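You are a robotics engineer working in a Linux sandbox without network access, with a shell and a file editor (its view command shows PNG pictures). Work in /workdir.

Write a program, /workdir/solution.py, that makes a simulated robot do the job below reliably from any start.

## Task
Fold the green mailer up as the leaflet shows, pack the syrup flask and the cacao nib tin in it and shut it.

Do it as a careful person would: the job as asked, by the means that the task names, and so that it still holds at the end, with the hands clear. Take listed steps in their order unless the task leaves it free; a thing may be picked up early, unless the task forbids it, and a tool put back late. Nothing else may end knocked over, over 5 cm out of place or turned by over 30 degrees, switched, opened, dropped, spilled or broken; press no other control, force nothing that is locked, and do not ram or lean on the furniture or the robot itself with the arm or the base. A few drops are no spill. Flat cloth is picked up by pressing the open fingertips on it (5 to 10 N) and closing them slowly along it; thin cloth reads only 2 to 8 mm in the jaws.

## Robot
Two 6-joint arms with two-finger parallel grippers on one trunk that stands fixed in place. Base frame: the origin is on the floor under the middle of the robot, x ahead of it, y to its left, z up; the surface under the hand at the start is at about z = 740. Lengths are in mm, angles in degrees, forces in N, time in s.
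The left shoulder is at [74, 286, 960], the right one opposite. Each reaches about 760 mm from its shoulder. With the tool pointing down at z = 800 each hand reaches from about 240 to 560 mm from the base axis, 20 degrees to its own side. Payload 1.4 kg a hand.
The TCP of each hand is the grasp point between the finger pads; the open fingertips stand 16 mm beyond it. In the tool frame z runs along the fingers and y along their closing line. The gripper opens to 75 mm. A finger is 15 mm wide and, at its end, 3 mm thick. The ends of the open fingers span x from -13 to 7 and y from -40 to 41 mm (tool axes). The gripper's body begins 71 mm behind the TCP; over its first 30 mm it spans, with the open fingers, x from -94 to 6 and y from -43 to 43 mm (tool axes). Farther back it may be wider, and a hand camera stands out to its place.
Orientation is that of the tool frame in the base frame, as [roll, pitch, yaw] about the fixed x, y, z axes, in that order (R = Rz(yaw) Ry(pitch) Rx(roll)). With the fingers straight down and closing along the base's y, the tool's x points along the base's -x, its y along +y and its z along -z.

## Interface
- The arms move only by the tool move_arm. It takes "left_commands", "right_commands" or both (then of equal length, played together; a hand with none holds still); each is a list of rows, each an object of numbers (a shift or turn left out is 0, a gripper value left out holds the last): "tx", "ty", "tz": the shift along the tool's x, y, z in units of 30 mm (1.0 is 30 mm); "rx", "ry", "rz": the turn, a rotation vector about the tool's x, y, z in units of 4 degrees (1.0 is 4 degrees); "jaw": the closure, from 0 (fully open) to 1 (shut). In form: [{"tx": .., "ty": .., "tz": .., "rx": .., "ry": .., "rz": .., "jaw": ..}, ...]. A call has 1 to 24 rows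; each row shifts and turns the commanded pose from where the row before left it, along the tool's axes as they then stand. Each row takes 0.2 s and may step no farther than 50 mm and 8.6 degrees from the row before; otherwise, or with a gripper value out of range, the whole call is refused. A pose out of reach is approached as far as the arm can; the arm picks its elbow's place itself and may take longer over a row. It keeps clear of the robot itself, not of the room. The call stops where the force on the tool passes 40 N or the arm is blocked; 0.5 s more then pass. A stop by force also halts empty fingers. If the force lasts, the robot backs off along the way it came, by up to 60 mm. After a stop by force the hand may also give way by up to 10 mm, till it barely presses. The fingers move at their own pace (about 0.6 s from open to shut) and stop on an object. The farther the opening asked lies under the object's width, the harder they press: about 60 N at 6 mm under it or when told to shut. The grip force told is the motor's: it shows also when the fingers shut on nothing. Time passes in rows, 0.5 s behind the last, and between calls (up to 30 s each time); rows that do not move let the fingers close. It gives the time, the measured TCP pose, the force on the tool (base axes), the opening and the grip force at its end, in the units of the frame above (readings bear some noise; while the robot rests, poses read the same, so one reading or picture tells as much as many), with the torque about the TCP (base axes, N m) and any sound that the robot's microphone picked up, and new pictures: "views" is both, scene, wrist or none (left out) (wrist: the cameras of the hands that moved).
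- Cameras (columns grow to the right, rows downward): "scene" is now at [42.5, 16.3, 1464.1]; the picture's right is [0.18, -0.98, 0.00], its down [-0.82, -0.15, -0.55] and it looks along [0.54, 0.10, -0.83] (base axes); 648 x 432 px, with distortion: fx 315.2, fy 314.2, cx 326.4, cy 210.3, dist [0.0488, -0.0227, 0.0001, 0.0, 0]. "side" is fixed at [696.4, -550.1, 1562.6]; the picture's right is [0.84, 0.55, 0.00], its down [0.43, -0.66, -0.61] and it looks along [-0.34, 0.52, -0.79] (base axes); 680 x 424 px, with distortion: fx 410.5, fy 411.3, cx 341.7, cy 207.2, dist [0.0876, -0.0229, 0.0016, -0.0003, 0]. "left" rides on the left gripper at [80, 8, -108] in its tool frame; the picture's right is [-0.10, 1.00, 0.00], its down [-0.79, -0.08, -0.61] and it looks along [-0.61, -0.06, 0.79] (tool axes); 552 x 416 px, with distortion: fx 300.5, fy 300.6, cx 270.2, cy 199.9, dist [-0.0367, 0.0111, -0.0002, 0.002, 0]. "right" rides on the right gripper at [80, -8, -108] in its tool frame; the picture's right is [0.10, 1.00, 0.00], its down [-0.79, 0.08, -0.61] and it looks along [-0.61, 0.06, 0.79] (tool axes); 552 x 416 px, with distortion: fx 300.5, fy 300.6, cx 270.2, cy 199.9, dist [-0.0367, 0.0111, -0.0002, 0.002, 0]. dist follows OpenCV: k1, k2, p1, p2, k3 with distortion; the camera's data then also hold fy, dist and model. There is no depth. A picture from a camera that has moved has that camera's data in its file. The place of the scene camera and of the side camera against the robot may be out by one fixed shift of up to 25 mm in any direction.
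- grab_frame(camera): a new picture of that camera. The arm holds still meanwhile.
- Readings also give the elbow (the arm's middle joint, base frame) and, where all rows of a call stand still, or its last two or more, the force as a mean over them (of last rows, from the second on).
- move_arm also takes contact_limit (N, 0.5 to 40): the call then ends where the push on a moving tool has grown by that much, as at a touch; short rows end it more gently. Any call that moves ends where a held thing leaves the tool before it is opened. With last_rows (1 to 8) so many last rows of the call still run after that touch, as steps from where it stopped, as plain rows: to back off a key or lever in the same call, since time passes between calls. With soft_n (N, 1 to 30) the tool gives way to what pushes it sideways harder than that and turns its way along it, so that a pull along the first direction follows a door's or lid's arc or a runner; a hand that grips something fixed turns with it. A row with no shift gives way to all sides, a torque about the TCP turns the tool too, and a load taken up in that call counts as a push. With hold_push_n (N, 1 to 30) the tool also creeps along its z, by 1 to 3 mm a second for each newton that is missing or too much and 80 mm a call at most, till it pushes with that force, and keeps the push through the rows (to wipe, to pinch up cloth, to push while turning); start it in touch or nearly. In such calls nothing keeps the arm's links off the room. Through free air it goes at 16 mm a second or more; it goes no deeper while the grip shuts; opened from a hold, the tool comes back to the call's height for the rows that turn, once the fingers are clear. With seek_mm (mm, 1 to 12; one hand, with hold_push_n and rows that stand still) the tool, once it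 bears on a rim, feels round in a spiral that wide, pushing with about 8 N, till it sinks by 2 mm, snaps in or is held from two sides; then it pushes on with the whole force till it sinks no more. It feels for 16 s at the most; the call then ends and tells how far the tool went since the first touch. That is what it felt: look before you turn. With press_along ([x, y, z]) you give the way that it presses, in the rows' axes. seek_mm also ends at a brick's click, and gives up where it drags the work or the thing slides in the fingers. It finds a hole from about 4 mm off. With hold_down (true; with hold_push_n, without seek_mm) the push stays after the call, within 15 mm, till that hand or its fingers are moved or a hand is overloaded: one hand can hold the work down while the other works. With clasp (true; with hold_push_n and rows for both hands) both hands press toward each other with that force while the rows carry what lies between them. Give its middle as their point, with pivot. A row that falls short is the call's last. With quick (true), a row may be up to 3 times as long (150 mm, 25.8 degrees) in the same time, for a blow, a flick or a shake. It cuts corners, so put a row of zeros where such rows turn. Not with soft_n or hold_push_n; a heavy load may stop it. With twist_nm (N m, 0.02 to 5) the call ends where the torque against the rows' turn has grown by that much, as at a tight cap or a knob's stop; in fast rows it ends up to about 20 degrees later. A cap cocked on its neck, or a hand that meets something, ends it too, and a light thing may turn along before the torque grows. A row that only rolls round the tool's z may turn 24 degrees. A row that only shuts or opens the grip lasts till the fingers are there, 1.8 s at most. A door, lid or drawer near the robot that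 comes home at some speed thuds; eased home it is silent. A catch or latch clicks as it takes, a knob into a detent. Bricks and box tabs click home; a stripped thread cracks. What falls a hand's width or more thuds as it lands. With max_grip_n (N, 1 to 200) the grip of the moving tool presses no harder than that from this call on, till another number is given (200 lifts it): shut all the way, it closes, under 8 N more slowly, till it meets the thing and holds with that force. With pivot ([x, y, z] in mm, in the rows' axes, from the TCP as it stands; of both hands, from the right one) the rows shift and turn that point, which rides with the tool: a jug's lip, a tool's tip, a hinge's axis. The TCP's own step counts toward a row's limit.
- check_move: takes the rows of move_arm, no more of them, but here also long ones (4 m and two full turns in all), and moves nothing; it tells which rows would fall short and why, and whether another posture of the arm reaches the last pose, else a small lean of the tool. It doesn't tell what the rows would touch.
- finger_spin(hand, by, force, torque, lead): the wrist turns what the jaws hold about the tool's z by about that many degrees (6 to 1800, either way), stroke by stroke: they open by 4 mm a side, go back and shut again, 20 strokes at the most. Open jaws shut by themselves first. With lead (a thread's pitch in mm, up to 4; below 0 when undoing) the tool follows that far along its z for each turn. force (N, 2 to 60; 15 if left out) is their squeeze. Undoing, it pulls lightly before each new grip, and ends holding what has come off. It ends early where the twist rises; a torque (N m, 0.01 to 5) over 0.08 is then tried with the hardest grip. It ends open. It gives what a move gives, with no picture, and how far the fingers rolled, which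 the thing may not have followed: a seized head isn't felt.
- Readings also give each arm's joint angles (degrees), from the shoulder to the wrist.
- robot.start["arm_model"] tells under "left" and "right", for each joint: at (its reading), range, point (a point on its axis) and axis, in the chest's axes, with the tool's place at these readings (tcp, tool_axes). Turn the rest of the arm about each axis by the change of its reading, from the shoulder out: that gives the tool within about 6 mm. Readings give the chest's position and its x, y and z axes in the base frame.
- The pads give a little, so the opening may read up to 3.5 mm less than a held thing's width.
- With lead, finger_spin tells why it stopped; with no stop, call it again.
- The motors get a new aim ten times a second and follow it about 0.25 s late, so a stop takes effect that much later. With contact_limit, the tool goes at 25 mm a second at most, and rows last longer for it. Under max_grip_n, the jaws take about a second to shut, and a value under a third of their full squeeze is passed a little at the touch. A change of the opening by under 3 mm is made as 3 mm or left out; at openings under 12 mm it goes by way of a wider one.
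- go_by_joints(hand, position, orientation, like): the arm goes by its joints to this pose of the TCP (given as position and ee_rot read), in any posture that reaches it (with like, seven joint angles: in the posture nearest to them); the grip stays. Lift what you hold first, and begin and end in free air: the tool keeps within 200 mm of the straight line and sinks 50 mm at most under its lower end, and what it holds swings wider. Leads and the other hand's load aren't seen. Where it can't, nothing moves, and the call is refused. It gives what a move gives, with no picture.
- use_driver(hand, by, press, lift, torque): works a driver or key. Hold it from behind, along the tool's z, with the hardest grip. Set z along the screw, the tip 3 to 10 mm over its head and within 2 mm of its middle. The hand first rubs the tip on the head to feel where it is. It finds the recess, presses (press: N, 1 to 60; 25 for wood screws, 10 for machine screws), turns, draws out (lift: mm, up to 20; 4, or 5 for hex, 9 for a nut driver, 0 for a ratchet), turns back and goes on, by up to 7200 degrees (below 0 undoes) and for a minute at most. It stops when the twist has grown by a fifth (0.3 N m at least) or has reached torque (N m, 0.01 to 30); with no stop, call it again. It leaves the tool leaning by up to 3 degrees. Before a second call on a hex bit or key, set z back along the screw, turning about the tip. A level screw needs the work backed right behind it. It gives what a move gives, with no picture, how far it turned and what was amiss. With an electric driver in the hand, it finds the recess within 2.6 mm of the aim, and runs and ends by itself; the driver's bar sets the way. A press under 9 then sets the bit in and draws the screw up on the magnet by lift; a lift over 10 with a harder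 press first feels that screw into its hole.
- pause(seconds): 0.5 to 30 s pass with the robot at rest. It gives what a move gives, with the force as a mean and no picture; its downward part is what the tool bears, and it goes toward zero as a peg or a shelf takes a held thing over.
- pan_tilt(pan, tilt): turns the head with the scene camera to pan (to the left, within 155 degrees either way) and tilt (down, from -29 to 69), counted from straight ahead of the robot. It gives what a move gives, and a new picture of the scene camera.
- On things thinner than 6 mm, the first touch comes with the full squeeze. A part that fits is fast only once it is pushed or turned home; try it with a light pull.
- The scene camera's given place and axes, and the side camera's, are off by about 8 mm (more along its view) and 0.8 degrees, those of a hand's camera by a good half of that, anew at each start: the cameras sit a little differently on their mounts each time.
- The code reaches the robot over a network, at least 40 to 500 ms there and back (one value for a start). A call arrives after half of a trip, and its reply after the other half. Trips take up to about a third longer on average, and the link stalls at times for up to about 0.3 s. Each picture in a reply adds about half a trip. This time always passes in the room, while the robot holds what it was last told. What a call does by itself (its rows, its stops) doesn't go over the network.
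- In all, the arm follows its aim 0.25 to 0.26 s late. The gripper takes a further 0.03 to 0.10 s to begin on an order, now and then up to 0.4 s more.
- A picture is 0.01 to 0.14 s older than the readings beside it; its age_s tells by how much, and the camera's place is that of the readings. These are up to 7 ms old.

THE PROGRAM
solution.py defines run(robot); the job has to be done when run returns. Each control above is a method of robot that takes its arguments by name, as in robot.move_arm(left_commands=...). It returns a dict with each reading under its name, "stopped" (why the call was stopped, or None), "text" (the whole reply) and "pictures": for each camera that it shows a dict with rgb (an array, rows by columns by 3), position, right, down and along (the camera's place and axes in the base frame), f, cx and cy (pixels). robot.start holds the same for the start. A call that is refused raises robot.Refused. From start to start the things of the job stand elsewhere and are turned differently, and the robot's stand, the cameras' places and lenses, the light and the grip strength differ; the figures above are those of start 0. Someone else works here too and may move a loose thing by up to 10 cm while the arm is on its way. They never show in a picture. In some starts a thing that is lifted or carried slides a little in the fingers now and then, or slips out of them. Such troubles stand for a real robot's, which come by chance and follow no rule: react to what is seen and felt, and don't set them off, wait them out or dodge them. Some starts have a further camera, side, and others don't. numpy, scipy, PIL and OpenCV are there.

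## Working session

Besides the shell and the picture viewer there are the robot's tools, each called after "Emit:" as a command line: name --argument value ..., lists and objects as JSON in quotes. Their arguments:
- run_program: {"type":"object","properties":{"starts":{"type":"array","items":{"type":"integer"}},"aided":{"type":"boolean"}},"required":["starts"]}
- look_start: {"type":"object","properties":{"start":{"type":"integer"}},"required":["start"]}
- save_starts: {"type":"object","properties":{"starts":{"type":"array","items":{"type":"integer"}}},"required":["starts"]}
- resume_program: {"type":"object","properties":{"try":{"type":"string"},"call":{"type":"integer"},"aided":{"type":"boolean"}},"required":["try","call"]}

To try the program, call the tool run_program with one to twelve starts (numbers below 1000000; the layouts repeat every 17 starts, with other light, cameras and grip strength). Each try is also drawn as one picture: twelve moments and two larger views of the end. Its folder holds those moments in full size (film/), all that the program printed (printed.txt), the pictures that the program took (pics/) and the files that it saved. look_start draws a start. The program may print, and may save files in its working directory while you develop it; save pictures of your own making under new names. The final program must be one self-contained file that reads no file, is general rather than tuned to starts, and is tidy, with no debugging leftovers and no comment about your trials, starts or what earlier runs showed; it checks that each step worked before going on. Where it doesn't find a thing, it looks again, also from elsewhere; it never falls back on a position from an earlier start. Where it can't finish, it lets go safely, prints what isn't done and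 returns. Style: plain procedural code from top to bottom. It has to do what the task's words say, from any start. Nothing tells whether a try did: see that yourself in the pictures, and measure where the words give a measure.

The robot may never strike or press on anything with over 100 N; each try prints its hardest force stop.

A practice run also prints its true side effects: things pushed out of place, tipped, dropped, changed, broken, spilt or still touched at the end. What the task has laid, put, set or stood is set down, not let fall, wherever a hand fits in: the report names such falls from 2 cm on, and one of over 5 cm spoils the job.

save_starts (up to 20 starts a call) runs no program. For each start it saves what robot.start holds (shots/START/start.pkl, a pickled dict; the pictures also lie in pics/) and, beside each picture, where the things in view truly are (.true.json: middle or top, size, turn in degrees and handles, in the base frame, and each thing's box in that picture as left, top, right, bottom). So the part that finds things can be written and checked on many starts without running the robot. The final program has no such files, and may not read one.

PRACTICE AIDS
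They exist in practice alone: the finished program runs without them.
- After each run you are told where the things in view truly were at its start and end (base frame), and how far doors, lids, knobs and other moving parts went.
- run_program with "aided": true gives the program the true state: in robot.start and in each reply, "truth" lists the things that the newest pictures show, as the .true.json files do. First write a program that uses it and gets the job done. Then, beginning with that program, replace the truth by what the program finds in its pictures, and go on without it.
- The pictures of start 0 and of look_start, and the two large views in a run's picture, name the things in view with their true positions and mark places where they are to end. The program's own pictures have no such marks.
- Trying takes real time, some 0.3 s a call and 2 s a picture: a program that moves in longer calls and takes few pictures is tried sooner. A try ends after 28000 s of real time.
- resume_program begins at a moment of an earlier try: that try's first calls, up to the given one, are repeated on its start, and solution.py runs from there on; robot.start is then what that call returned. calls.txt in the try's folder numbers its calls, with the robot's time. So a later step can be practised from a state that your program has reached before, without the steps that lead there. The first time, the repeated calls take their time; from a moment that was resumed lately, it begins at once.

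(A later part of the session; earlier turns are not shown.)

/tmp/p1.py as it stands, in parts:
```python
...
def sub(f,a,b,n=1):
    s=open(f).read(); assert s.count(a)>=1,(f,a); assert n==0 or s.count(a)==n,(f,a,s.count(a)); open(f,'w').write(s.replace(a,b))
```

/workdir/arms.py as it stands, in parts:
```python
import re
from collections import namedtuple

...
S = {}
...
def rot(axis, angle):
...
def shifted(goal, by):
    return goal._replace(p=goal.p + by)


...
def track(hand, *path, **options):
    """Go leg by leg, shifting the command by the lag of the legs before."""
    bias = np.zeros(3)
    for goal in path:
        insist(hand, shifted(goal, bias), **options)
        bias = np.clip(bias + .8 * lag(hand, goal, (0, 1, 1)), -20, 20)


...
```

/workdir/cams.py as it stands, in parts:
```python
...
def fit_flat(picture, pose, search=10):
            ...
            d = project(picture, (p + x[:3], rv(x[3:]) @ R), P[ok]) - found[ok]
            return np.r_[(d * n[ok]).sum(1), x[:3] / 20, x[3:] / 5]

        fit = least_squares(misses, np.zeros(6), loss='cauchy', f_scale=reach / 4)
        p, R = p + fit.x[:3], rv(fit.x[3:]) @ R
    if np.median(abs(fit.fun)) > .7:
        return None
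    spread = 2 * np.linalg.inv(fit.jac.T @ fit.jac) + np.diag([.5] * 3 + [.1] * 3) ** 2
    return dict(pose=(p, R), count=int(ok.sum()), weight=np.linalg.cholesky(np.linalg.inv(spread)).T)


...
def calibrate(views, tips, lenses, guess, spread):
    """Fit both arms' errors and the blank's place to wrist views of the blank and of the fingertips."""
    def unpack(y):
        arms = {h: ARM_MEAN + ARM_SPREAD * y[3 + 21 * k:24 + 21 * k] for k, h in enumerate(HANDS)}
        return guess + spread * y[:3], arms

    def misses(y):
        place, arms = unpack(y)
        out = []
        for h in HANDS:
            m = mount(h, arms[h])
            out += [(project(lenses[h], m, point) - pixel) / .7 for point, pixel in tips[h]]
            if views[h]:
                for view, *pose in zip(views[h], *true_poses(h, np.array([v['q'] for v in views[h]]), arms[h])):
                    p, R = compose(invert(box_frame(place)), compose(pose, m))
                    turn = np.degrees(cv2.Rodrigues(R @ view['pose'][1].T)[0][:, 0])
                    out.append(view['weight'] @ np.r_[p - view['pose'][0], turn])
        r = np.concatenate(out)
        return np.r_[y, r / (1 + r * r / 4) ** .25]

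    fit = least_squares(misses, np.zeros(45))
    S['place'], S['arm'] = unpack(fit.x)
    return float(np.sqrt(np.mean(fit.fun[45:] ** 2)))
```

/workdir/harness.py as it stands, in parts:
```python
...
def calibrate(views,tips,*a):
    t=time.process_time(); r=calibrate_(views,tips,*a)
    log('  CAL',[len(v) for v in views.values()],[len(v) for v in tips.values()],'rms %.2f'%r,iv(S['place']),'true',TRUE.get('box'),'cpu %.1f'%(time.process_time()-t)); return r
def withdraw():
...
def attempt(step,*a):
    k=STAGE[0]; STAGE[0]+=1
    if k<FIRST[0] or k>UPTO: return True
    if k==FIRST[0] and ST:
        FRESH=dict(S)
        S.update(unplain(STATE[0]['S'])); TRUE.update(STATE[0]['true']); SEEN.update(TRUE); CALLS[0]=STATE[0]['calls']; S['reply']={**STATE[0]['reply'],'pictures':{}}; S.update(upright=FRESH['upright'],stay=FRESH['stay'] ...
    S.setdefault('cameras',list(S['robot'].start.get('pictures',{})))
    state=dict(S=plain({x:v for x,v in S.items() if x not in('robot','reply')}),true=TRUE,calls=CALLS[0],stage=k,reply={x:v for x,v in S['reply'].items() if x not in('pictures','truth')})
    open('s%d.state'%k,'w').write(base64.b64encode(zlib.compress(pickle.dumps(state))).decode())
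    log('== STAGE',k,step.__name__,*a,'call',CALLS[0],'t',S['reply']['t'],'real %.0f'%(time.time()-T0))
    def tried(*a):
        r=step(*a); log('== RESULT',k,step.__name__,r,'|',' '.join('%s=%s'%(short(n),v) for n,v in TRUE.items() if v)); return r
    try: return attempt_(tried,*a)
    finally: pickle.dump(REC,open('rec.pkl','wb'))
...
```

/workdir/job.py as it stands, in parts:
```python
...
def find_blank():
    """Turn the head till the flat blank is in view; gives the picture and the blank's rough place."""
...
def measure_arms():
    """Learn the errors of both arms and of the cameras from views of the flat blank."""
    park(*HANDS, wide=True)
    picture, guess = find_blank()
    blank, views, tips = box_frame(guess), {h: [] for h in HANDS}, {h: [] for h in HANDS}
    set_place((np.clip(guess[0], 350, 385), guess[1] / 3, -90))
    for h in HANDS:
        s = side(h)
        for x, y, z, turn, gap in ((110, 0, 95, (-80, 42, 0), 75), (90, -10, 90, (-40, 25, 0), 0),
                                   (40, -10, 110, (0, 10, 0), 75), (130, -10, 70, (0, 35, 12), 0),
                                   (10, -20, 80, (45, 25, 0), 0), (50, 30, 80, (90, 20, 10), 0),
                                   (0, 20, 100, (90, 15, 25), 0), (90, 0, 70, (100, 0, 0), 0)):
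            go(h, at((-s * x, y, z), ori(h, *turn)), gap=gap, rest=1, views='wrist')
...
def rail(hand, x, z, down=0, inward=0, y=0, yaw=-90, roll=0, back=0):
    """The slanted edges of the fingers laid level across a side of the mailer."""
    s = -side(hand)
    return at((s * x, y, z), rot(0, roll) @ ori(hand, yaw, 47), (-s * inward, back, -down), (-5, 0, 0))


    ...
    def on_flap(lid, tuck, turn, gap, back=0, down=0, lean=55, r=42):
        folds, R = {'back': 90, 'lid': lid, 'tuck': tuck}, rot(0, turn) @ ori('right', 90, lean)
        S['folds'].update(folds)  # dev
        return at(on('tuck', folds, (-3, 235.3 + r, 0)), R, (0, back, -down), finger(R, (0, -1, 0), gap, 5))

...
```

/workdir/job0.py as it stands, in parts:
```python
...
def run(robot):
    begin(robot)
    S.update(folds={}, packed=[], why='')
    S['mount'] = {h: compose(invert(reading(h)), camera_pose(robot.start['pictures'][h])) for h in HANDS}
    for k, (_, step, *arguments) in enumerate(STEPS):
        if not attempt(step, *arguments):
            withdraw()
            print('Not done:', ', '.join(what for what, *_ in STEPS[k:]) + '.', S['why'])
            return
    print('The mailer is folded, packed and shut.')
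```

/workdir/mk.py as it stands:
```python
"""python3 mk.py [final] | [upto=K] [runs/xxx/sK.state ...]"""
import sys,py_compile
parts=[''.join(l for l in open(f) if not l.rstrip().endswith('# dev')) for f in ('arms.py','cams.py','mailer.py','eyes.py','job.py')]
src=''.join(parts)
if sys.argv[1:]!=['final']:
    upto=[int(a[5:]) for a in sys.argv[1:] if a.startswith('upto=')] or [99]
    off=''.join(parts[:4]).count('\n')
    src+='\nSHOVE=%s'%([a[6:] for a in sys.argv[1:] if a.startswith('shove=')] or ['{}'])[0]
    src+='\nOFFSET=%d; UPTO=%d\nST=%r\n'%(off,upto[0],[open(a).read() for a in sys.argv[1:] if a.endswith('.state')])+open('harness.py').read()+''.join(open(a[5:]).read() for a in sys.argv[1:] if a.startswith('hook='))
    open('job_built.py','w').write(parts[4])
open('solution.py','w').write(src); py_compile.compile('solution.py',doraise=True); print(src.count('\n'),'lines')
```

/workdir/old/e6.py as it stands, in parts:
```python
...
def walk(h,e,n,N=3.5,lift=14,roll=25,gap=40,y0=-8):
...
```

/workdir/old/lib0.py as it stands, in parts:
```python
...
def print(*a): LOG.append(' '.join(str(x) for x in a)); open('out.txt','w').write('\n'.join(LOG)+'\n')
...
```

Emit:
resume_program --try "052_start185" --call 128 --aided true

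```text
start 185: the program ran to its end; ended at 442 s after 79 calls; force stops 0; side effects: none; picture: runs/059_start185/film.png
truly, at the start (base frame, mm): green mailer middle [365.0, 48.0, 741.0], turned -111.0 degrees; syrup flask middle [509.0, 366.0, 751.0], turned -3.0 degrees; green mailer inside top [369.0, 47.0, 743.0], turned -111.0 degrees; cacao nib tin middle [536.0, -238.0, 750.0], turned 80.0 degrees; green mailer right inner wall middle [293.0, -142.0, 741.0], turned to 0.0 degrees (shut 90.0, open 0.0); green mailer right wall top middle [307.0, -107.0, 741.0], turned to 0.0 degrees (shut 90.0, open 0.0); green mailer left front ear middle [322.0, 187.0, 741.0], turned to -0.0 degrees (shut 90.0, open 0.0); green mailer left inner wall middle [437.0, 238.0, 741.0], turned to 0.0 degrees (shut 90.0, open 0.0); green mailer right outer wall middle [320.0, -72.0, 741.0], turned to -0.0 degrees (shut 90.0, open 0.0); green mailer right back ear middle [408.0, -91.0, 741.0], turned to 0.0 degrees (shut 90.0, open 0.0); green mailer left wall top middle [424.0, 203.0, 741.0], turned to 0.0 degrees (shut 90.0, open 0.0); green mailer right lid wing middle [496.0, -117.0, 741.0], turned to 0.0 degrees (shut 90.0, open 0.0); green mailer left outer wall middle [411.0, 168.0, 741.0], turned to -0.0 degrees (shut 90.0, open 0.0)
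truly, at the end (base frame, mm): green mailer middle [386.0, 11.0, 741.0], turned -87.0 degrees; syrup flask middle [509.0, 366.0, 751.0], turned -3.0 degrees; green mailer inside top [390.0, 12.0, 743.0], turned -87.0 degrees; cacao nib tin middle [459.0, -408.0, 750.0], turned 58.0 degrees; green mailer left inner wall middle [375.0, 214.0, 742.0], turned to -0.0 degrees (shut 90.0, open 0.0); green mailer left lid wing middle [442.0, 122.0, 865.0], turned to -0.0 degrees (shut 90.0, open 0.0); green mailer left wall top middle [377.0, 177.0, 742.0], turned to 0.1 degrees (shut 90.0, open 0.0); green mailer right lid wing middle [454.0, -93.0, 865.0], turned to 0.0 degrees (shut 90.0, open 0.0); green mailer right wall top middle [391.0, -79.0, 810.0], turned to 91.3 degrees (shut 90.0, open 0.0); green mailer left front ear middle [349.0, 100.0, 776.0], turned to 88.1 degrees (shut 90.0, open 0.0); green mailer left outer wall middle [380.0, 139.0, 742.0], turned to 0.3 degrees (shut 90.0, open 0.0); green mailer right front ear middle [359.0, -80.0, 776.0], turned to 89.5 degrees (shut 90.0, open 0.0); green mailer right outer wall middle [392.0, -82.0, 776.0], turned to 89.6 degrees (shut 90.0, open 0.0); green mailer left back ear middle [414.0, 107.0, 776.0], turned to 81.1 degrees (shut 90.0, open 0.0); green mailer right inner wall middle [391.0, -75.0, 776.0], turned to 88.1 degrees (shut 90.0, open 0.0); green mailer right back ear middle [424.0, -77.0, 776.0], turned to 89.5 degrees (shut 90.0, open 0.0)
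truly, parts that move: green mailer right inner wall turns from 90 (shut) to 0 (open) degrees: 0 at the start, -2.1 to 111.5 on the way, 88.1 at the end; green mailer right wall top turns from 90 (shut) to 0 (open) degrees: 0 at the start, -2.5 to 97 on the way, 91.3 at the end; green mailer left front ear turns from 90 (shut) to 0 (open) degrees: -0 at the start, -1.5 to 166 on the way, 88.1 at the end; green mailer left inner wall turns from 90 (shut) to 0 (open) degrees: 0 at the start, 0 to 0 on the way, -0 at the end; green mailer right outer wall turns from 90 (shut) to 0 (open) degrees: -0 at the start, -0 to 121 on the way, 89.6 at the end; green mailer right back ear turns from 90 (shut) to 0 (open) degrees: 0 at the start, -0.1 to 164.1 on the way, 89.5 at the end; green mailer left wall top turns from 90 (shut) to 0 (open) degrees: 0 at the start, 0 to 0.1 on the way, 0.1 at the end; green mailer right lid wing turns from 90 (shut) to 0 (open) degrees: 0 at the start, 0 to 0 on the way, 0 at the end
The mailer is folded, packed and shut.
```

```bash
cd /workdir; cat > s8.sh <<'EOF'
#!/bin/bash
sed 's/stand_end_walls/sew/; s/bear_on_ears/boe/; s/amiss/am/; s/cpu [0-9.]*//; s/box=([^)]*)//; s/  */ /g' runs/$1/out.txt | grep -E 'boe|sew|WITHDRAW|RESULT 8|CRASH' | sed 's/SURVEY.* am [0-9.]*//; s/ t[0-9]* [a-z]*:[0-9]*//' | cut -c1-130
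EOF
chmod +x s8.sh; ./s8.sh $(ls runs | tail -1)
```

```text
144 l(-72 -2 100) lag(0 2 -2) F(-1 -2 0) o75 stay -0.3 roll 0.4/0.0 | 
145 l(-73 3 72) lag(1 -3 -2) F(-1 1 11) o74 stay -0.3 roll 2.5/2.5 | front=73
146 l(-72 5 72) lag(0 -5 -2) F(-1 2 12) o74 stay -0.3 roll 2.3/2.5 | 
147 l(-73 7 72) lag(1 -7 -2) F(1 4 14) o74 stay -0.3 roll 3.0/2.5 | front=77
148 l(-75 17 68) lag(3 -17 2) F(1 4 15) o74 stay -1.1 roll 5.9/2.5 | Lfe=86 front=87 back=58
 WITHDRAW an end wall has given way
174 l(-72 0 99) lag(0 0 -1) F(0 3 0) o75 stay -3.1 roll 0.4/0.0 | 
175 l(-72 -1 73) lag(0 1 -3) F(-2 2 10) o74 stay -3.1 roll 2.0/2.5 | 
176 l(-73 2 71) lag(1 1 -1) F(-1 3 11) o74 stay -3.1 roll 1.5/2.5 | 
177 l(-73 2 72) lag(1 0 -2) F(-1 3 14) o74 stay -3.1 roll 1.3/2.5 | 
178 l(-73 1 72) lag(1 2 -2) F(-1 3 17) o74 stay -3.1 roll 0.9/2.5 | 
179 l(-73 0 72) lag(1 3 -2) F(0 3 20) o74 stay -3.1 roll 0.8/2.5 | 
180 l(-72 1 68) lag(0 2 -3) F(-2 -2 22) o45 stay -2.4 roll 2.0/1.3 | front=81 back=77
181  back 77/77 front 80/81 | Lbe=83
182 l(-70 0 65) lag(0 2 -3) F(-2 0 20) o34 stay -2.4 roll 0.8/-0.2 | front=84 back=84
183  back 84/84 front 84/84 | 
184 l(-70 -1 63) lag(0 3 -2) F(-2 -1 21) o30 stay -2.4 roll 0.7/0.3 | front=86 Lbe=85 back=86
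185  back 86/86 front 85/86 | 
== RESULT 8 close_right_wall True | syrup=(509 366 751 -3 0) cacao=(459 -408 750 58 0) Lfe=88 Rlin=88 Rtop=91 front=88 Lbe=81 back
```

```bash
cd /workdir; grep -n "stay" job.py | cut -c1-170; python3 mk.py upto=8 runs/052_start185/s8.state runs/051_start102/s8.state; grep 'STAGE 8' runs/051_start102/out.txt
```

```text
410:    """Shut fingers push an ear in from outside and nearly flat against its wall, so that it stays square."""
515:        return rail('left', 72, z, down, y=y, roll=2.5, back=S['stay'] * down / 17)
529:            S['stay'] -= np.clip(.25 * drift, -2, 2)
544:        goal = rail('left', x, z, 17, 1.5, y - .4 * (rise + 1.2), -90, np.clip(-57 * rise / (gap + 6), -11, 11), S['stay'])
572:    """A side wall stays upright only with its tabs in their slots."""
632:    clicks, stays = S['clicks'], False
634:        if stays:
642:        stays = rolled(hand)
643:        if stays:
647:            stays = rolled(hand)
648:    return stays
994:    S.update(folds={}, packed=[], upright=86.7, rail=3, stay=-.3, why='')
1835 lines
== STAGE 8 close_right_wall call 134 t 294.8 real 1193
```

Emit:
resume_program --try "051_start102" --call 134 --aided true

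```text
start 102: the program ran to its end; ended at 475 s after 111 calls; force stops 0; side effects: none; picture: runs/060_start102/film.png
truly, at the start (base frame, mm): green mailer middle [317.0, -108.0, 741.0], turned -82.0 degrees; syrup flask middle [333.0, 226.0, 751.0], turned 20.0 degrees; green mailer inside top [321.0, -107.0, 743.0], turned -82.0 degrees; cacao nib tin middle [545.0, -312.0, 750.0], turned -115.0 degrees; green mailer left inner wall middle [288.0, 93.0, 741.0], turned to 0.0 degrees (shut 90.0, open 0.0); green mailer left wall top middle [293.0, 56.0, 741.0], turned to 0.0 degrees (shut 90.0, open 0.0); green mailer left outer wall middle [299.0, 19.0, 741.0], turned to -0.0 degrees (shut 90.0, open 0.0); green mailer left front ear middle [212.0, -7.0, 741.0], turned to -0.0 degrees (shut 90.0, open 0.0); green mailer left back ear middle [389.0, 19.0, 741.0], turned to 0.0 degrees (shut 90.0, open 0.0); green mailer front wall middle [228.0, -121.0, 741.0], turned to 0.0 degrees (shut 90.0, open 0.0); green mailer left lid wing middle [480.0, 25.0, 741.0], turned to 0.0 degrees (shut 90.0, open 0.0); green mailer back wall middle [408.0, -95.0, 741.0], turned to -0.0 degrees (shut 90.0, open 0.0); green mailer right inner wall middle [347.0, -309.0, 741.0], turned to 0.0 degrees (shut 90.0, open 0.0); green mailer right wall top middle [342.0, -272.0, 741.0], turned to 0.0 degrees (shut 90.0, open 0.0); green mailer lid middle [496.0, -82.0, 741.0], turned to -0.0 degrees (shut 90.0, open 0.0); green mailer right front ear middle [246.0, -235.0, 741.0], turned to -0.0 degrees (shut 90.0, open 0.0)
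truly, at the end (base frame, mm): green mailer middle [374.0, 0.0, 741.0], turned -90.0 degrees; syrup flask middle [346.0, 417.0, 751.0], turned 56.0 degrees; green mailer inside top [378.0, 0.0, 743.0], turned -90.0 degrees; cacao nib tin middle [431.0, -428.0, 750.0], turned -133.0 degrees; green mailer left inner wall middle [373.0, 203.0, 742.0], turned to 0.1 degrees (shut 90.0, open 0.0); green mailer left lid wing middle [435.0, 108.0, 865.0], turned to -0.5 degrees (shut 90.0, open 0.0); green mailer left wall top middle [373.0, 166.0, 742.0], turned to -0.1 degrees (shut 90.0, open 0.0); green mailer right lid wing middle [435.0, -107.0, 865.0], turned to 0.1 degrees (shut 90.0, open 0.0); green mailer right wall top middle [374.0, -90.0, 810.0], turned to 91.2 degrees (shut 90.0, open 0.0); green mailer left front ear middle [341.0, 91.0, 775.0], turned to 89.1 degrees (shut 90.0, open 0.0); green mailer left outer wall middle [373.0, 128.0, 742.0], turned to 0.2 degrees (shut 90.0, open 0.0); green mailer right front ear middle [341.0, -90.0, 775.0], turned to 89.5 degrees (shut 90.0, open 0.0); green mailer right outer wall middle [374.0, -93.0, 776.0], turned to 89.6 degrees (shut 90.0, open 0.0); green mailer left back ear middle [406.0, 93.0, 775.0], turned to 84.5 degrees (shut 90.0, open 0.0); green mailer right inner wall middle [374.0, -86.0, 776.0], turned to 88.2 degrees (shut 90.0, open 0.0); green mailer right back ear middle [406.0, -90.0, 775.0], turned to 89.5 degrees (shut 90.0, open 0.0)
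truly, parts that move: green mailer left inner wall turns from 90 (shut) to 0 (open) degrees: 0 at the start, 0 to 0.2 on the way, 0.1 at the end; green mailer left wall top turns from 90 (shut) to 0 (open) degrees: 0 at the start, -0.1 to 0.2 on the way, -0.1 at the end; green mailer left outer wall turns from 90 (shut) to 0 (open) degrees: -0 at the start, -1.6 to 0.4 on the way, 0.2 at the end; green mailer left front ear turns from 90 (shut) to 0 (open) degrees: -0 at the start, -1.8 to 168.2 on the way, 89.1 at the end; green mailer left back ear turns from 90 (shut) to 0 (open) degrees: 0 at the start, -0.2 to 160 on the way, 84.5 at the end; green mailer front wall turns from 90 (shut) to 0 (open) degrees: 0 at the start, -2.7 to 137.4 on the way, 88.2 at the end; green mailer left lid wing turns from 90 (shut) to 0 (open) degrees: 0 at the start, -0.5 to 1 on the way, -0.5 at the end; green mailer back wall turns from 90 (shut) to 0 (open) degrees: -0 at the start, -0 to 136.7 on the way, 88 at the end
The mailer is folded, packed and shut.
```

```bash
cd /workdir; ./s8.sh $(ls runs | tail -1)
```

```text
160 l(-74 -1 100) lag(2 1 -2) F(0 -2 1) o75 stay -0.3 roll 0.2/0.0 | 
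161 l(-76 -1 69) lag(4 1 1) F(1 -1 10) o75 stay -0.3 roll 1.2/2.5 | Lfe=91 front=68
162 l(-76 1 70) lag(4 2 0) F(0 -1 9) o75 stay -0.3 roll 1.1/2.5 | front=65
163 l(-77 2 69) lag(5 2 1) F(0 1 12) o75 stay -0.3 roll 1.0/2.5 | back=66
164 l(-77 -1 68) lag(5 4 2) F(1 2 14) o75 stay -0.3 roll 0.2/2.5 | back=68 front=61
165 l(-78 -4 66) lag(6 7 4) F(-1 2 18) o75 stay 0.4 roll -1.0/2.5 | back=72 front=58
 WITHDRAW an end wall has given way
191 l(-74 -2 101) lag(2 2 -3) F(0 1 1) o75 stay 1.8 roll 0.1/0.0 | 
192 l(-78 1 69) lag(6 -1 1) F(-1 2 9) o75 stay 1.8 roll 1.9/2.5 | 
193 l(-77 3 69) lag(5 -3 1) F(0 2 12) o75 stay 1.8 roll 1.9/2.5 | 
194 l(-78 5 68) lag(6 -5 2) F(0 0 14) o75 stay 1.8 roll 2.1/2.5 | 
195 l(-78 4 67) lag(6 -4 3) F(-1 2 18) o75 stay 1.2 roll 1.7/2.5 | 
196 l(-77 9 61) lag(6 -9 4) F(1 2 14) o46 stay 1.2 roll 1.2/1.3 | front=85
197  back 63/64 front 85/85 | 
 WITHDRAW the end walls do not stand upright
213 l(-72 5 101) lag(0 -1 -3) F(-1 1 2) o75 stay 1.2 roll 0.3/0.0 | 
214 l(-76 6 69) lag(4 -2 1) F(0 0 8) o75 stay 1.2 roll 2.7/2.5 | back=62
215 l(-76 8 69) lag(4 -4 1) F(0 -1 11) o75 stay 1.2 roll 3.0/2.5 | 
216 l(-77 10 68) lag(5 -6 2) F(0 2 14) o75 stay 1.2 roll 3.3/2.5 | 
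217 l(-77 9 67) lag(5 -5 3) F(0 2 18) o75 stay 0.3 roll 3.1/2.5 | 
218 l(-77 4 62) lag(5 0 3) F(-1 1 18) o46 stay 0.3 roll 1.0/1.3 | back=78 front=79
219  back 79/78 front 78/79 | 
220 l(-76 7 60) lag(5 -3 2) F(-2 1 19) o34 stay 0.3 roll 1.5/2.3 | back=82 front=84
221  back 83/82 front 83/84 | 
222 l(-76 7 58) lag(6 -3 3) F(-2 2 19) o27 stay 0.3 roll 1.5/2.3 | back=85 front=88
223  back 85/85 front 87/88 | 
== RESULT 8 close_right_wall True | syrup=(346 417 751 56 0) cacao=(431 -428 750 -133 0) Rlin=88 Rtop=91 Rfe=90 Rwal=90 Rbe=90 Lbe
```

```bash
cd /workdir; mkdir -p bak/060 && cp arms.py cams.py mailer.py eyes.py job.py harness.py bak/060/; python3 mk.py final; awk 'length>120{print FILENAME":"FNR": "length": "$0}' arms.py cams.py mailer.py eyes.py job.py | grep -v '# dev$'; python3 - <<'EOF'
import ast,re
src=open('/workdir/solution.py').read(); t=ast.parse(src)
names=[n.name for n in t.body if isinstance(n,(ast.FunctionDef,ast.ClassDef))]+[x.id for n in t.body if isinstance(n,ast.Assign) for g in n.targets for x in ast.walk(g) if isinstance(x,ast.Name)]
for n in names:
    if len(re.findall(r'\b'+n+r'\b',src))<2: print('unused',n)
for f in ast.walk(t):
    if isinstance(f,ast.FunctionDef):
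        st={x.id for x in ast.walk(f) if isinstance(x,ast.Name) and isinstance(x.ctx,ast.Store)}|{a.arg for a in f.args.args}
        ld={x.id for x in ast.walk(f) if isinstance(x,ast.Name) and isinstance(x.ctx,ast.Load)}
        if st-ld-{'_'}: print(f.name,st-ld-{'_'})
print(sorted(set(re.findall(r"S\['(\w+)'\]",src))))
print(src.count("'count'"), src.count('count='))
EOF
```

```text
1709 lines
job.py:544: 123:         goal = rail('left', x, z, 17, 1.5, y - .4 * (rise + 1.2), -90, np.clip(-57 * rise / (gap + 6), -11, 11), S['stay'])
job.py:906: 122:     track('right', *(shifted(on_flap(lid, 116, lid - 35, 46, -1.2, 3, 55 - lid / 4), -axes @ rot(0, lid - ajar - 8) @ off)
unused run
measure_arms {'picture'}
['adrift', 'aim', 'arm', 'box', 'clicks', 'command', 'eye', 'folds', 'limit', 'mount', 'moved', 'packed', 'place', 'plain', 'rail', 'reply', 'robot', 'stay', 'upright', 'why']
0 1
```

```bash
cd /workdir; grep -h ' CAL ' runs/05[012]_start*/out.txt | grep -o 'rms [0-9.]*' | sort | uniq -c | tr '\n' ' '; cat > /tmp/e4.py <<'EOF'
exec(open('/tmp/p1.py').read())
sub('job.py',"    picture, guess = find_blank()\n","    guess = find_blank()[1]\n")
sub('cams.py',"dict(pose=(p, R), count=int(ok.sum()), weight=","dict(pose=(p, R), weight=")
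sub('cams.py',"""    return float(np.sqrt(np.mean(fit.fun[45:] ** 2)))
""","")
sub('harness.py',"'rms %.2f'%r,","")
sub('job.py',"""        goal = rail('left', x, z, 17, 1.5, y - .4 * (rise + 1.2), -90, np.clip(-57 * rise / (gap + 6), -11, 11), S['stay'])
""","""        roll = np.clip(-57 * rise / (gap + 6), -11, 11)
        goal = rail('left', x, z, 17, 1.5, y - .4 * (rise + 1.2), roll=roll, back=S['prop'])
""")
sub('job.py',"S['stay']","S['prop']",0)
sub('job.py',"stay=-.3","prop=-.3")
sub('harness.py',"stay=FRESH['stay']","prop=FRESH['prop']")
sub('harness.py',"S['stay']","S['prop']")
sub('job.py',"""    track('right', *(shifted(on_flap(lid, 116, lid - 35, 46, -1.2, 3, 55 - lid / 4), -axes @ rot(0, lid - ajar - 8) @ off)
                     for lid in (20, 32, 44, 54, 63) if lid > ajar + 12), step=10)
""","""    arc = [shifted(on_flap(lid, 116, lid - 35, 46, -1.2, 3, 55 - lid / 4), -axes @ rot(0, lid - ajar - 8) @ off)
           for lid in (20, 32, 44, 54, 63) if lid > ajar + 12]
    track('right', *arc, step=10)
""")
sub('arms.py',"import re\n",'''"""Folds the green mailer up, packs the syrup flask and the cacao nib tin in it and shuts it.

The mailer's axes have their origin under the middle of its base, x toward its right wall, y toward its lid and z up.
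Creases have the angle 0 in the flat blank and 90 in the finished box. Lengths are in mm, angles in degrees, forces in N.
"""
import re
''')
sub('arms.py',"S = {}\n","# what is known so far of the robot, the mailer and the job\nS = {}\n")
sub('job.py',"""    S.update(folds={}, packed=[], upright=86.7, rail=3, prop=-.3, why='')
""","""    S.update(folds={}, packed=[], why='')
    # the angle that the end walls are stood at, the hand's y on their ears and its push along y there
    S.update(upright=86.7, rail=3, prop=-.3)
""")
EOF
python3 /tmp/e4.py; sed -i 's/^Creases have the angle 0 in the flat blank and 90 in the finished box. Lengths are in mm, angles in degrees, forces in N./A crease has the angle 0 in the flat blank and 90 in the finished box. Units are mm, degrees and N./' arms.py; awk 'length>120{print FILENAME":"FNR": "length": "$0}' arms.py cams.py mailer.py eyes.py job.py | grep -v '# dev$'; python3 dry.py 15 | grep -E 'Error|==|Traceback' | cut -c1-100; python3 mk.py
```

```text
      1 rms 0.63       2 rms 0.64       1 rms 0.66       2 rms 0.70       1 rms 0.71       2 rms 0.72       1 rms 0.75       4 rms 0.76       2 rms 0.77       4 rms 0.79       1 rms 0.80       1 rms 0.82       1 rms 0.83       1 rms 0.84       1 rms 0.85       1 rms 0.86       1 rms 1.16       1 rms 1.19       1 rms 1.21       1 rms 1.25       1 rms 1.38       2 rms 1.51       1 rms 1.53       1 rms 1.77       1 rms 1.82 == 0 measure_arms True t48 calls 19 [ 365.   48. -111.]
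== 1 clear_item syrup flask True t61 calls 25 [ 365.   48. -111.]
== 2 clear_item cacao nib tin True t76 calls 31 [ 365.   48. -111.]
== 3 raise_end_walls True t165 calls 66 [375.   5. -90.]
== 4 straighten (376, 0, -90) (10, 20, 4) True t165 calls 66 [375.   5. -90.]
== 5 fold_ears left True t200 calls 78 [375.   5. -90.]
== 6 fold_ears right True t235 calls 90 [375.   5. -90.]
== 7 crease_right_wall True t268 calls 103 [375.   5. -90.]
== 8 close_right_wall True t357 calls 143 [375.   5. -90.]
== 9 close_left_wall True t425 calls 174 [375.   5. -90.]
== 10 pack syrup flask True t452 calls 186 [375.   5. -90.]
== 11 pack cacao nib tin True t478 calls 198 [375.   5. -90.]
== 12 fold_wings True t518 calls 213 [385.   0. -90.]
== 13 crease_tuck True t536 calls 222 [385.   0. -90.]
== 14 shut_lid True t571 calls 238 [385.   0. -90.]
1844 lines
```

```bash
cd /workdir; for d in runs/05[012]_start*; do echo "${d#runs/} $(grep -h ' CAL ' $d/out.txt | cut -c1-90) W$(grep -c WITHDRAW $d/out.txt)"; done | awk '{print}' | sort -t's' -k4 | awk '{ if ($0 ~ /rms 1/) print }'; grep -h ' CAL ' runs/052_start185/out.txt runs/051_start102/out.txt runs/052_start151/out.txt
```

```text
050_start102   CAL [8, 8] [9, 10] rms 1.51 (322 -102 -81) true (317 -108 741 -82 0) cpu 1.5 W3
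050_start143   CAL [8, 8] [10, 10] rms 1.25 (274 -42 -84) true (277 -43 741 -84 0) cpu 2.2 W2
050_start144   CAL [8, 8] [10, 10] rms 1.19 (374 33 -60) true (375 32 741 -60 0) cpu 2.4 W2
050_start150   CAL [8, 7] [10, 10] rms 1.38 (333 -66 -109) true (329 -63 741 -109 0) cpu 2.6 W2
051_start102   CAL [8, 8] [9, 10] rms 1.53 (321 -103 -81) true (317 -108 741 -82 0) cpu 2.6 W5
052_start102   CAL [8, 8] [9, 10] rms 1.51 (322 -102 -81) true (317 -108 741 -82 0) cpu 1.1 W2
052_start178   CAL [8, 8] [10, 10] rms 1.16 (374 34 -60) true (375 32 741 -60 0) cpu 2.1 W0
052_start179   CAL [8, 8] [10, 10] rms 1.82 (370 41 -87) true (372 40 741 -87 0) cpu 2.4 W0
052_start186   CAL [8, 8] [9, 10] rms 1.21 (290 -35 -104) true (284 -37 741 -105 0) cpu 1.9 W2
052_start187   CAL [8, 8] [9, 10] rms 1.77 (321 -101 -80) true (317 -108 741 -82 0) cpu 2.1 W1
  CAL [8, 8] [10, 10] rms 0.72 (357 42 -112) true (365 48 741 -111 0) cpu 1.9
  CAL [8, 8] [9, 10] rms 1.53 (321 -103 -81) true (317 -108 741 -82 0) cpu 2.6
  CAL [8, 8] [10, 10] rms 0.64 (358 41 -112) true (365 48 741 -111 0) cpu 2.4
```

Emit:
run_program --starts '[191,192,193,194,195,196,197,198,199,200,201,202]' --aided true

```text
start 191: the program ran to its end; ended at 626 s after 291 calls; force stops 0; side effects: none; picture: runs/061_start191/film.png
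truly, at the start (base frame, mm): green mailer middle [297.0, 15.0, 741.0], turned -111.0 degrees; syrup flask middle [303.0, 419.0, 751.0], turned -60.0 degrees; green mailer inside top [301.0, 14.0, 743.0], turned -111.0 degrees; cacao nib tin middle [442.0, -244.0, 750.0], turned 65.0 degrees; green mailer left inner wall middle [368.0, 205.0, 741.0], turned to 0.0 degrees (shut 90.0, open 0.0); green mailer right outer wall middle [252.0, -105.0, 741.0], turned to -0.0 degrees (shut 90.0, open 0.0); green mailer left wall top middle [355.0, 170.0, 741.0], turned to 0.0 degrees (shut 90.0, open 0.0); green mailer left outer wall middle [342.0, 135.0, 741.0], turned to -0.0 degrees (shut 90.0, open 0.0); green mailer right wall top middle [239.0, -140.0, 741.0], turned to 0.0 degrees (shut 90.0, open 0.0); green mailer right front ear middle [173.0, -61.0, 741.0], turned to -0.0 degrees (shut 90.0, open 0.0); green mailer right back ear middle [341.0, -124.0, 741.0], turned to 0.0 degrees (shut 90.0, open 0.0); green mailer left front ear middle [254.0, 154.0, 741.0], turned to -0.0 degrees (shut 90.0, open 0.0); green mailer front wall middle [212.0, 47.0, 741.0], turned to 0.0 degrees (shut 90.0, open 0.0); green mailer back wall middle [382.0, -17.0, 741.0], turned to -0.0 degrees (shut 90.0, open 0.0); green mailer right inner wall middle [226.0, -175.0, 741.0], turned to 0.0 degrees (shut 90.0, open 0.0); green mailer left back ear middle [421.0, 91.0, 741.0], turned to 0.0 degrees (shut 90.0, open 0.0)
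truly, at the end (base frame, mm): green mailer middle [404.0, -11.0, 741.0], turned -90.0 degrees; syrup flask middle [433.0, -20.0, 754.0], turned -90.0 degrees; green mailer inside top [408.0, -11.0, 743.0], turned -90.0 degrees; cacao nib tin middle [433.0, -17.0, 775.0], turned 90.0 degrees; green mailer right wall top middle [405.0, -101.0, 811.0], turned to 90.1 degrees (shut 90.0, open 0.0); green mailer left wall top middle [404.0, 79.0, 810.0], turned to 91.6 degrees (shut 90.0, open 0.0); green mailer right front ear middle [373.0, -101.0, 775.0], turned to 89.5 degrees (shut 90.0, open 0.0); green mailer right outer wall middle [405.0, -104.0, 776.0], turned to 89.6 degrees (shut 90.0, open 0.0); green mailer left front ear middle [373.0, 79.0, 775.0], turned to 89.5 degrees (shut 90.0, open 0.0); green mailer right inner wall middle [405.0, -97.0, 777.0], turned to 89.3 degrees (shut 90.0, open 0.0); green mailer right lid wing middle [406.0, -91.0, 783.0], turned to 93.2 degrees (shut 90.0, open 0.0); green mailer left outer wall middle [404.0, 83.0, 776.0], turned to 89.6 degrees (shut 90.0, open 0.0); green mailer left inner wall middle [404.0, 76.0, 776.0], turned to 87.8 degrees (shut 90.0, open 0.0); green mailer right back ear middle [435.0, -101.0, 774.0], turned to 89.5 degrees (shut 90.0, open 0.0); green mailer left lid wing middle [406.0, 70.0, 783.0], turned to 93.3 degrees (shut 90.0, open 0.0); green mailer left back ear middle [435.0, 79.0, 774.0], turned to 89.5 degrees (shut 90.0, open 0.0)
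truly, parts that move: green mailer left inner wall turns from 90 (shut) to 0 (open) degrees: 0 at the start, 0 to 109.7 on the way, 87.8 at the end; green mailer right outer wall turns from 90 (shut) to 0 (open) degrees: -0 at the start, -0 to 119.8 on the way, 89.6 at the end; green mailer left wall top turns from 90 (shut) to 0 (open) degrees: 0 at the start, 0 to 99.2 on the way, 91.6 at the end; green mailer left outer wall turns from 90 (shut) to 0 (open) degrees: -0 at the start, -1.9 to 90.4 on the way, 89.6 at the end; green mailer right wall top turns from 90 (shut) to 0 (open) degrees: 0 at the start, -2.3 to 97 on the way, 90.1 at the end; green mailer right front ear turns from 90 (shut) to 0 (open) degrees: -0 at the start, -3.2 to 163 on the way, 89.5 at the end; green mailer right back ear turns from 90 (shut) to 0 (open) degrees: 0 at the start, 0 to 158.2 on the way, 89.5 at the end; green mailer left front ear turns from 90 (shut) to 0 (open) degrees: -0 at the start, -1.3 to 167.9 on the way, 89.5 at the end
The mailer is folded, packed and shut.

start 192: the program ran to its end; ended at 638 s after 308 calls; force stops 0; side effects: none; picture: runs/061_start192/film.png
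truly, at the start (base frame, mm): green mailer middle [353.0, 101.0, 741.0], turned -117.0 degrees; syrup flask middle [548.0, 334.0, 751.0], turned 128.0 degrees; green mailer inside top [356.0, 99.0, 743.0], turned -117.0 degrees; cacao nib tin middle [501.0, -212.0, 750.0], turned -6.0 degrees; green mailer left front ear middle [325.0, 244.0, 741.0], turned to -0.0 degrees (shut 90.0, open 0.0); green mailer right inner wall middle [260.0, -80.0, 741.0], turned to 0.0 degrees (shut 90.0, open 0.0); green mailer left inner wall middle [445.0, 282.0, 741.0], turned to 0.0 degrees (shut 90.0, open 0.0); green mailer left wall top middle [428.0, 249.0, 741.0], turned to 0.0 degrees (shut 90.0, open 0.0); green mailer right wall top middle [277.0, -47.0, 741.0], turned to 0.0 degrees (shut 90.0, open 0.0); green mailer right lid wing middle [464.0, -77.0, 741.0], turned to 0.0 degrees (shut 90.0, open 0.0); green mailer left outer wall middle [411.0, 215.0, 741.0], turned to -0.0 degrees (shut 90.0, open 0.0); green mailer right back ear middle [380.0, -42.0, 741.0], turned to 0.0 degrees (shut 90.0, open 0.0)
truly, at the end (base frame, mm): green mailer middle [387.0, -3.0, 741.0], turned -87.0 degrees; syrup flask middle [415.0, 8.0, 754.0], turned 93.0 degrees; green mailer inside top [391.0, -2.0, 743.0], turned -87.0 degrees; cacao nib tin middle [415.0, 0.0, 775.0], turned 93.0 degrees; green mailer right wall top middle [392.0, -93.0, 810.0], turned to 90.7 degrees (shut 90.0, open 0.0); green mailer left wall top middle [382.0, 87.0, 810.0], turned to 92.1 degrees (shut 90.0, open 0.0); green mailer right front ear middle [361.0, -94.0, 775.0], turned to 89.5 degrees (shut 90.0, open 0.0); green mailer right outer wall middle [392.0, -96.0, 776.0], turned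 to 89.6 degrees (shut 90.0, open 0.0); green mailer left front ear middle [350.0, 86.0, 775.0], turned to 89.5 degrees (shut 90.0, open 0.0); green mailer left outer wall middle [382.0, 91.0, 776.0], turned to 89.6 degrees (shut 90.0, open 0.0); green mailer right inner wall middle [392.0, -89.0, 776.0], turned to 88.7 degrees (shut 90.0, open 0.0); green mailer right lid wing middle [393.0, -83.0, 783.0], turned to 93.1 degrees (shut 90.0, open 0.0); green mailer left inner wall middle [382.0, 84.0, 776.0], turned to 87.3 degrees (shut 90.0, open 0.0); green mailer left lid wing middle [384.0, 78.0, 783.0], turned to 93.0 degrees (shut 90.0, open 0.0); green mailer right back ear middle [423.0, -91.0, 774.0], turned to 89.5 degrees (shut 90.0, open 0.0); green mailer left back ear middle [413.0, 89.0, 774.0], turned to 89.5 degrees (shut 90.0, open 0.0)
truly, parts that move: green mailer left front ear turns from 90 (shut) to 0 (open) degrees: -0 at the start, -1.5 to 164.7 on the way, 89.5 at the end; green mailer right inner wall turns from 90 (shut) to 0 (open) degrees: 0 at the start, -3.6 to 107.6 on the way, 88.7 at the end; green mailer left inner wall turns from 90 (shut) to 0 (open) degrees: 0 at the start, 0 to 108.7 on the way, 87.3 at the end; green mailer left wall top turns from 90 (shut) to 0 (open) degrees: 0 at the start, 0 to 99.5 on the way, 92.1 at the end; green mailer right wall top turns from 90 (shut) to 0 (open) degrees: 0 at the start, -3 to 95.3 on the way, 90.7 at the end; green mailer right lid wing turns from 90 (shut) to 0 (open) degrees: 0 at the start, -0.1 to 172 on the way, 93.1 at the end; green mailer left outer wall turns from 90 (shut) to 0 (open) degrees: -0 at the start, -1.6 to 90.4 on the way, 89.6 at the end; green mailer right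 back ear turns from 90 (shut) to 0 (open) degrees: 0 at the start, 0 to 160.1 on the way, 89.5 at the end
The mailer is folded, packed and shut.

start 193: the program ran to its end; ended at 653 s after 357 calls; force stops 0; side effects: none; picture: runs/061_start193/film.png
truly, at the start (base frame, mm): green mailer middle [321.0, -153.0, 741.0], turned -79.0 degrees; syrup flask middle [413.0, 235.0, 751.0], turned -71.0 degrees; green mailer inside top [325.0, -152.0, 743.0], turned -79.0 degrees; cacao nib tin middle [292.0, -533.0, 750.0], turned -60.0 degrees; green mailer right front ear middle [255.0, -283.0, 741.0], turned to -0.0 degrees (shut 90.0, open 0.0); green mailer right outer wall middle [345.0, -278.0, 741.0], turned to -0.0 degrees (shut 90.0, open 0.0); green mailer right wall top middle [353.0, -316.0, 741.0], turned to 0.0 degrees (shut 90.0, open 0.0); green mailer right inner wall middle [360.0, -352.0, 741.0], turned to 0.0 degrees (shut 90.0, open 0.0); green mailer front wall middle [232.0, -170.0, 741.0], turned to 0.0 degrees (shut 90.0, open 0.0); green mailer right back ear middle [431.0, -249.0, 741.0], turned to 0.0 degrees (shut 90.0, open 0.0); green mailer back wall middle [411.0, -135.0, 741.0], turned to -0.0 degrees (shut 90.0, open 0.0); green mailer left front ear middle [211.0, -57.0, 741.0], turned to -0.0 degrees (shut 90.0, open 0.0); green mailer right lid wing middle [519.0, -224.0, 741.0], turned to 0.0 degrees (shut 90.0, open 0.0); green mailer left outer wall middle [297.0, -27.0, 741.0], turned to -0.0 degrees (shut 90.0, open 0.0); green mailer left inner wall middle [282.0, 47.0, 741.0], turned to 0.0 degrees (shut 90.0, open 0.0); green mailer lid middle [498.0, -118.0, 741.0], turned to -0.0 degrees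 (shut 90.0, open 0.0)
truly, at the end (base frame, mm): green mailer middle [360.0, 0.0, 741.0], turned -93.0 degrees; syrup flask middle [389.0, -5.0, 754.0], turned -93.0 degrees; green mailer inside top [364.0, 0.0, 743.0], turned -93.0 degrees; cacao nib tin middle [373.0, -402.0, 750.0], turned 5.0 degrees; green mailer right wall top middle [355.0, -90.0, 810.0], turned to 90.6 degrees (shut 90.0, open 0.0); green mailer left wall top middle [365.0, 90.0, 810.0], turned to 90.9 degrees (shut 90.0, open 0.0); green mailer right outer wall middle [355.0, -93.0, 776.0], turned to 89.6 degrees (shut 90.0, open 0.0); green mailer left outer wall middle [366.0, 93.0, 776.0], turned to 89.6 degrees (shut 90.0, open 0.0); green mailer right inner wall middle [356.0, -86.0, 776.0], turned to 88.8 degrees (shut 90.0, open 0.0); green mailer right lid wing middle [357.0, -81.0, 783.0], turned to 92.2 degrees (shut 90.0, open 0.0); green mailer left inner wall middle [365.0, 86.0, 776.0], turned to 88.5 degrees (shut 90.0, open 0.0); green mailer left lid wing middle [367.0, 81.0, 783.0], turned to 92.1 degrees (shut 90.0, open 0.0); green mailer lid middle [361.0, 0.0, 808.0], turned to 91.3 degrees (shut 90.0, open 0.0); green mailer front wall middle [304.0, 3.0, 776.0], turned to 89.3 degrees (shut 90.0, open 0.0); green mailer tuck flap middle [307.0, 3.0, 775.0], turned to 88.3 degrees (shut 90.0, open 0.0); green mailer back wall middle [416.0, -3.0, 776.0], turned to 91.1 degrees (shut 90.0, open 0.0)
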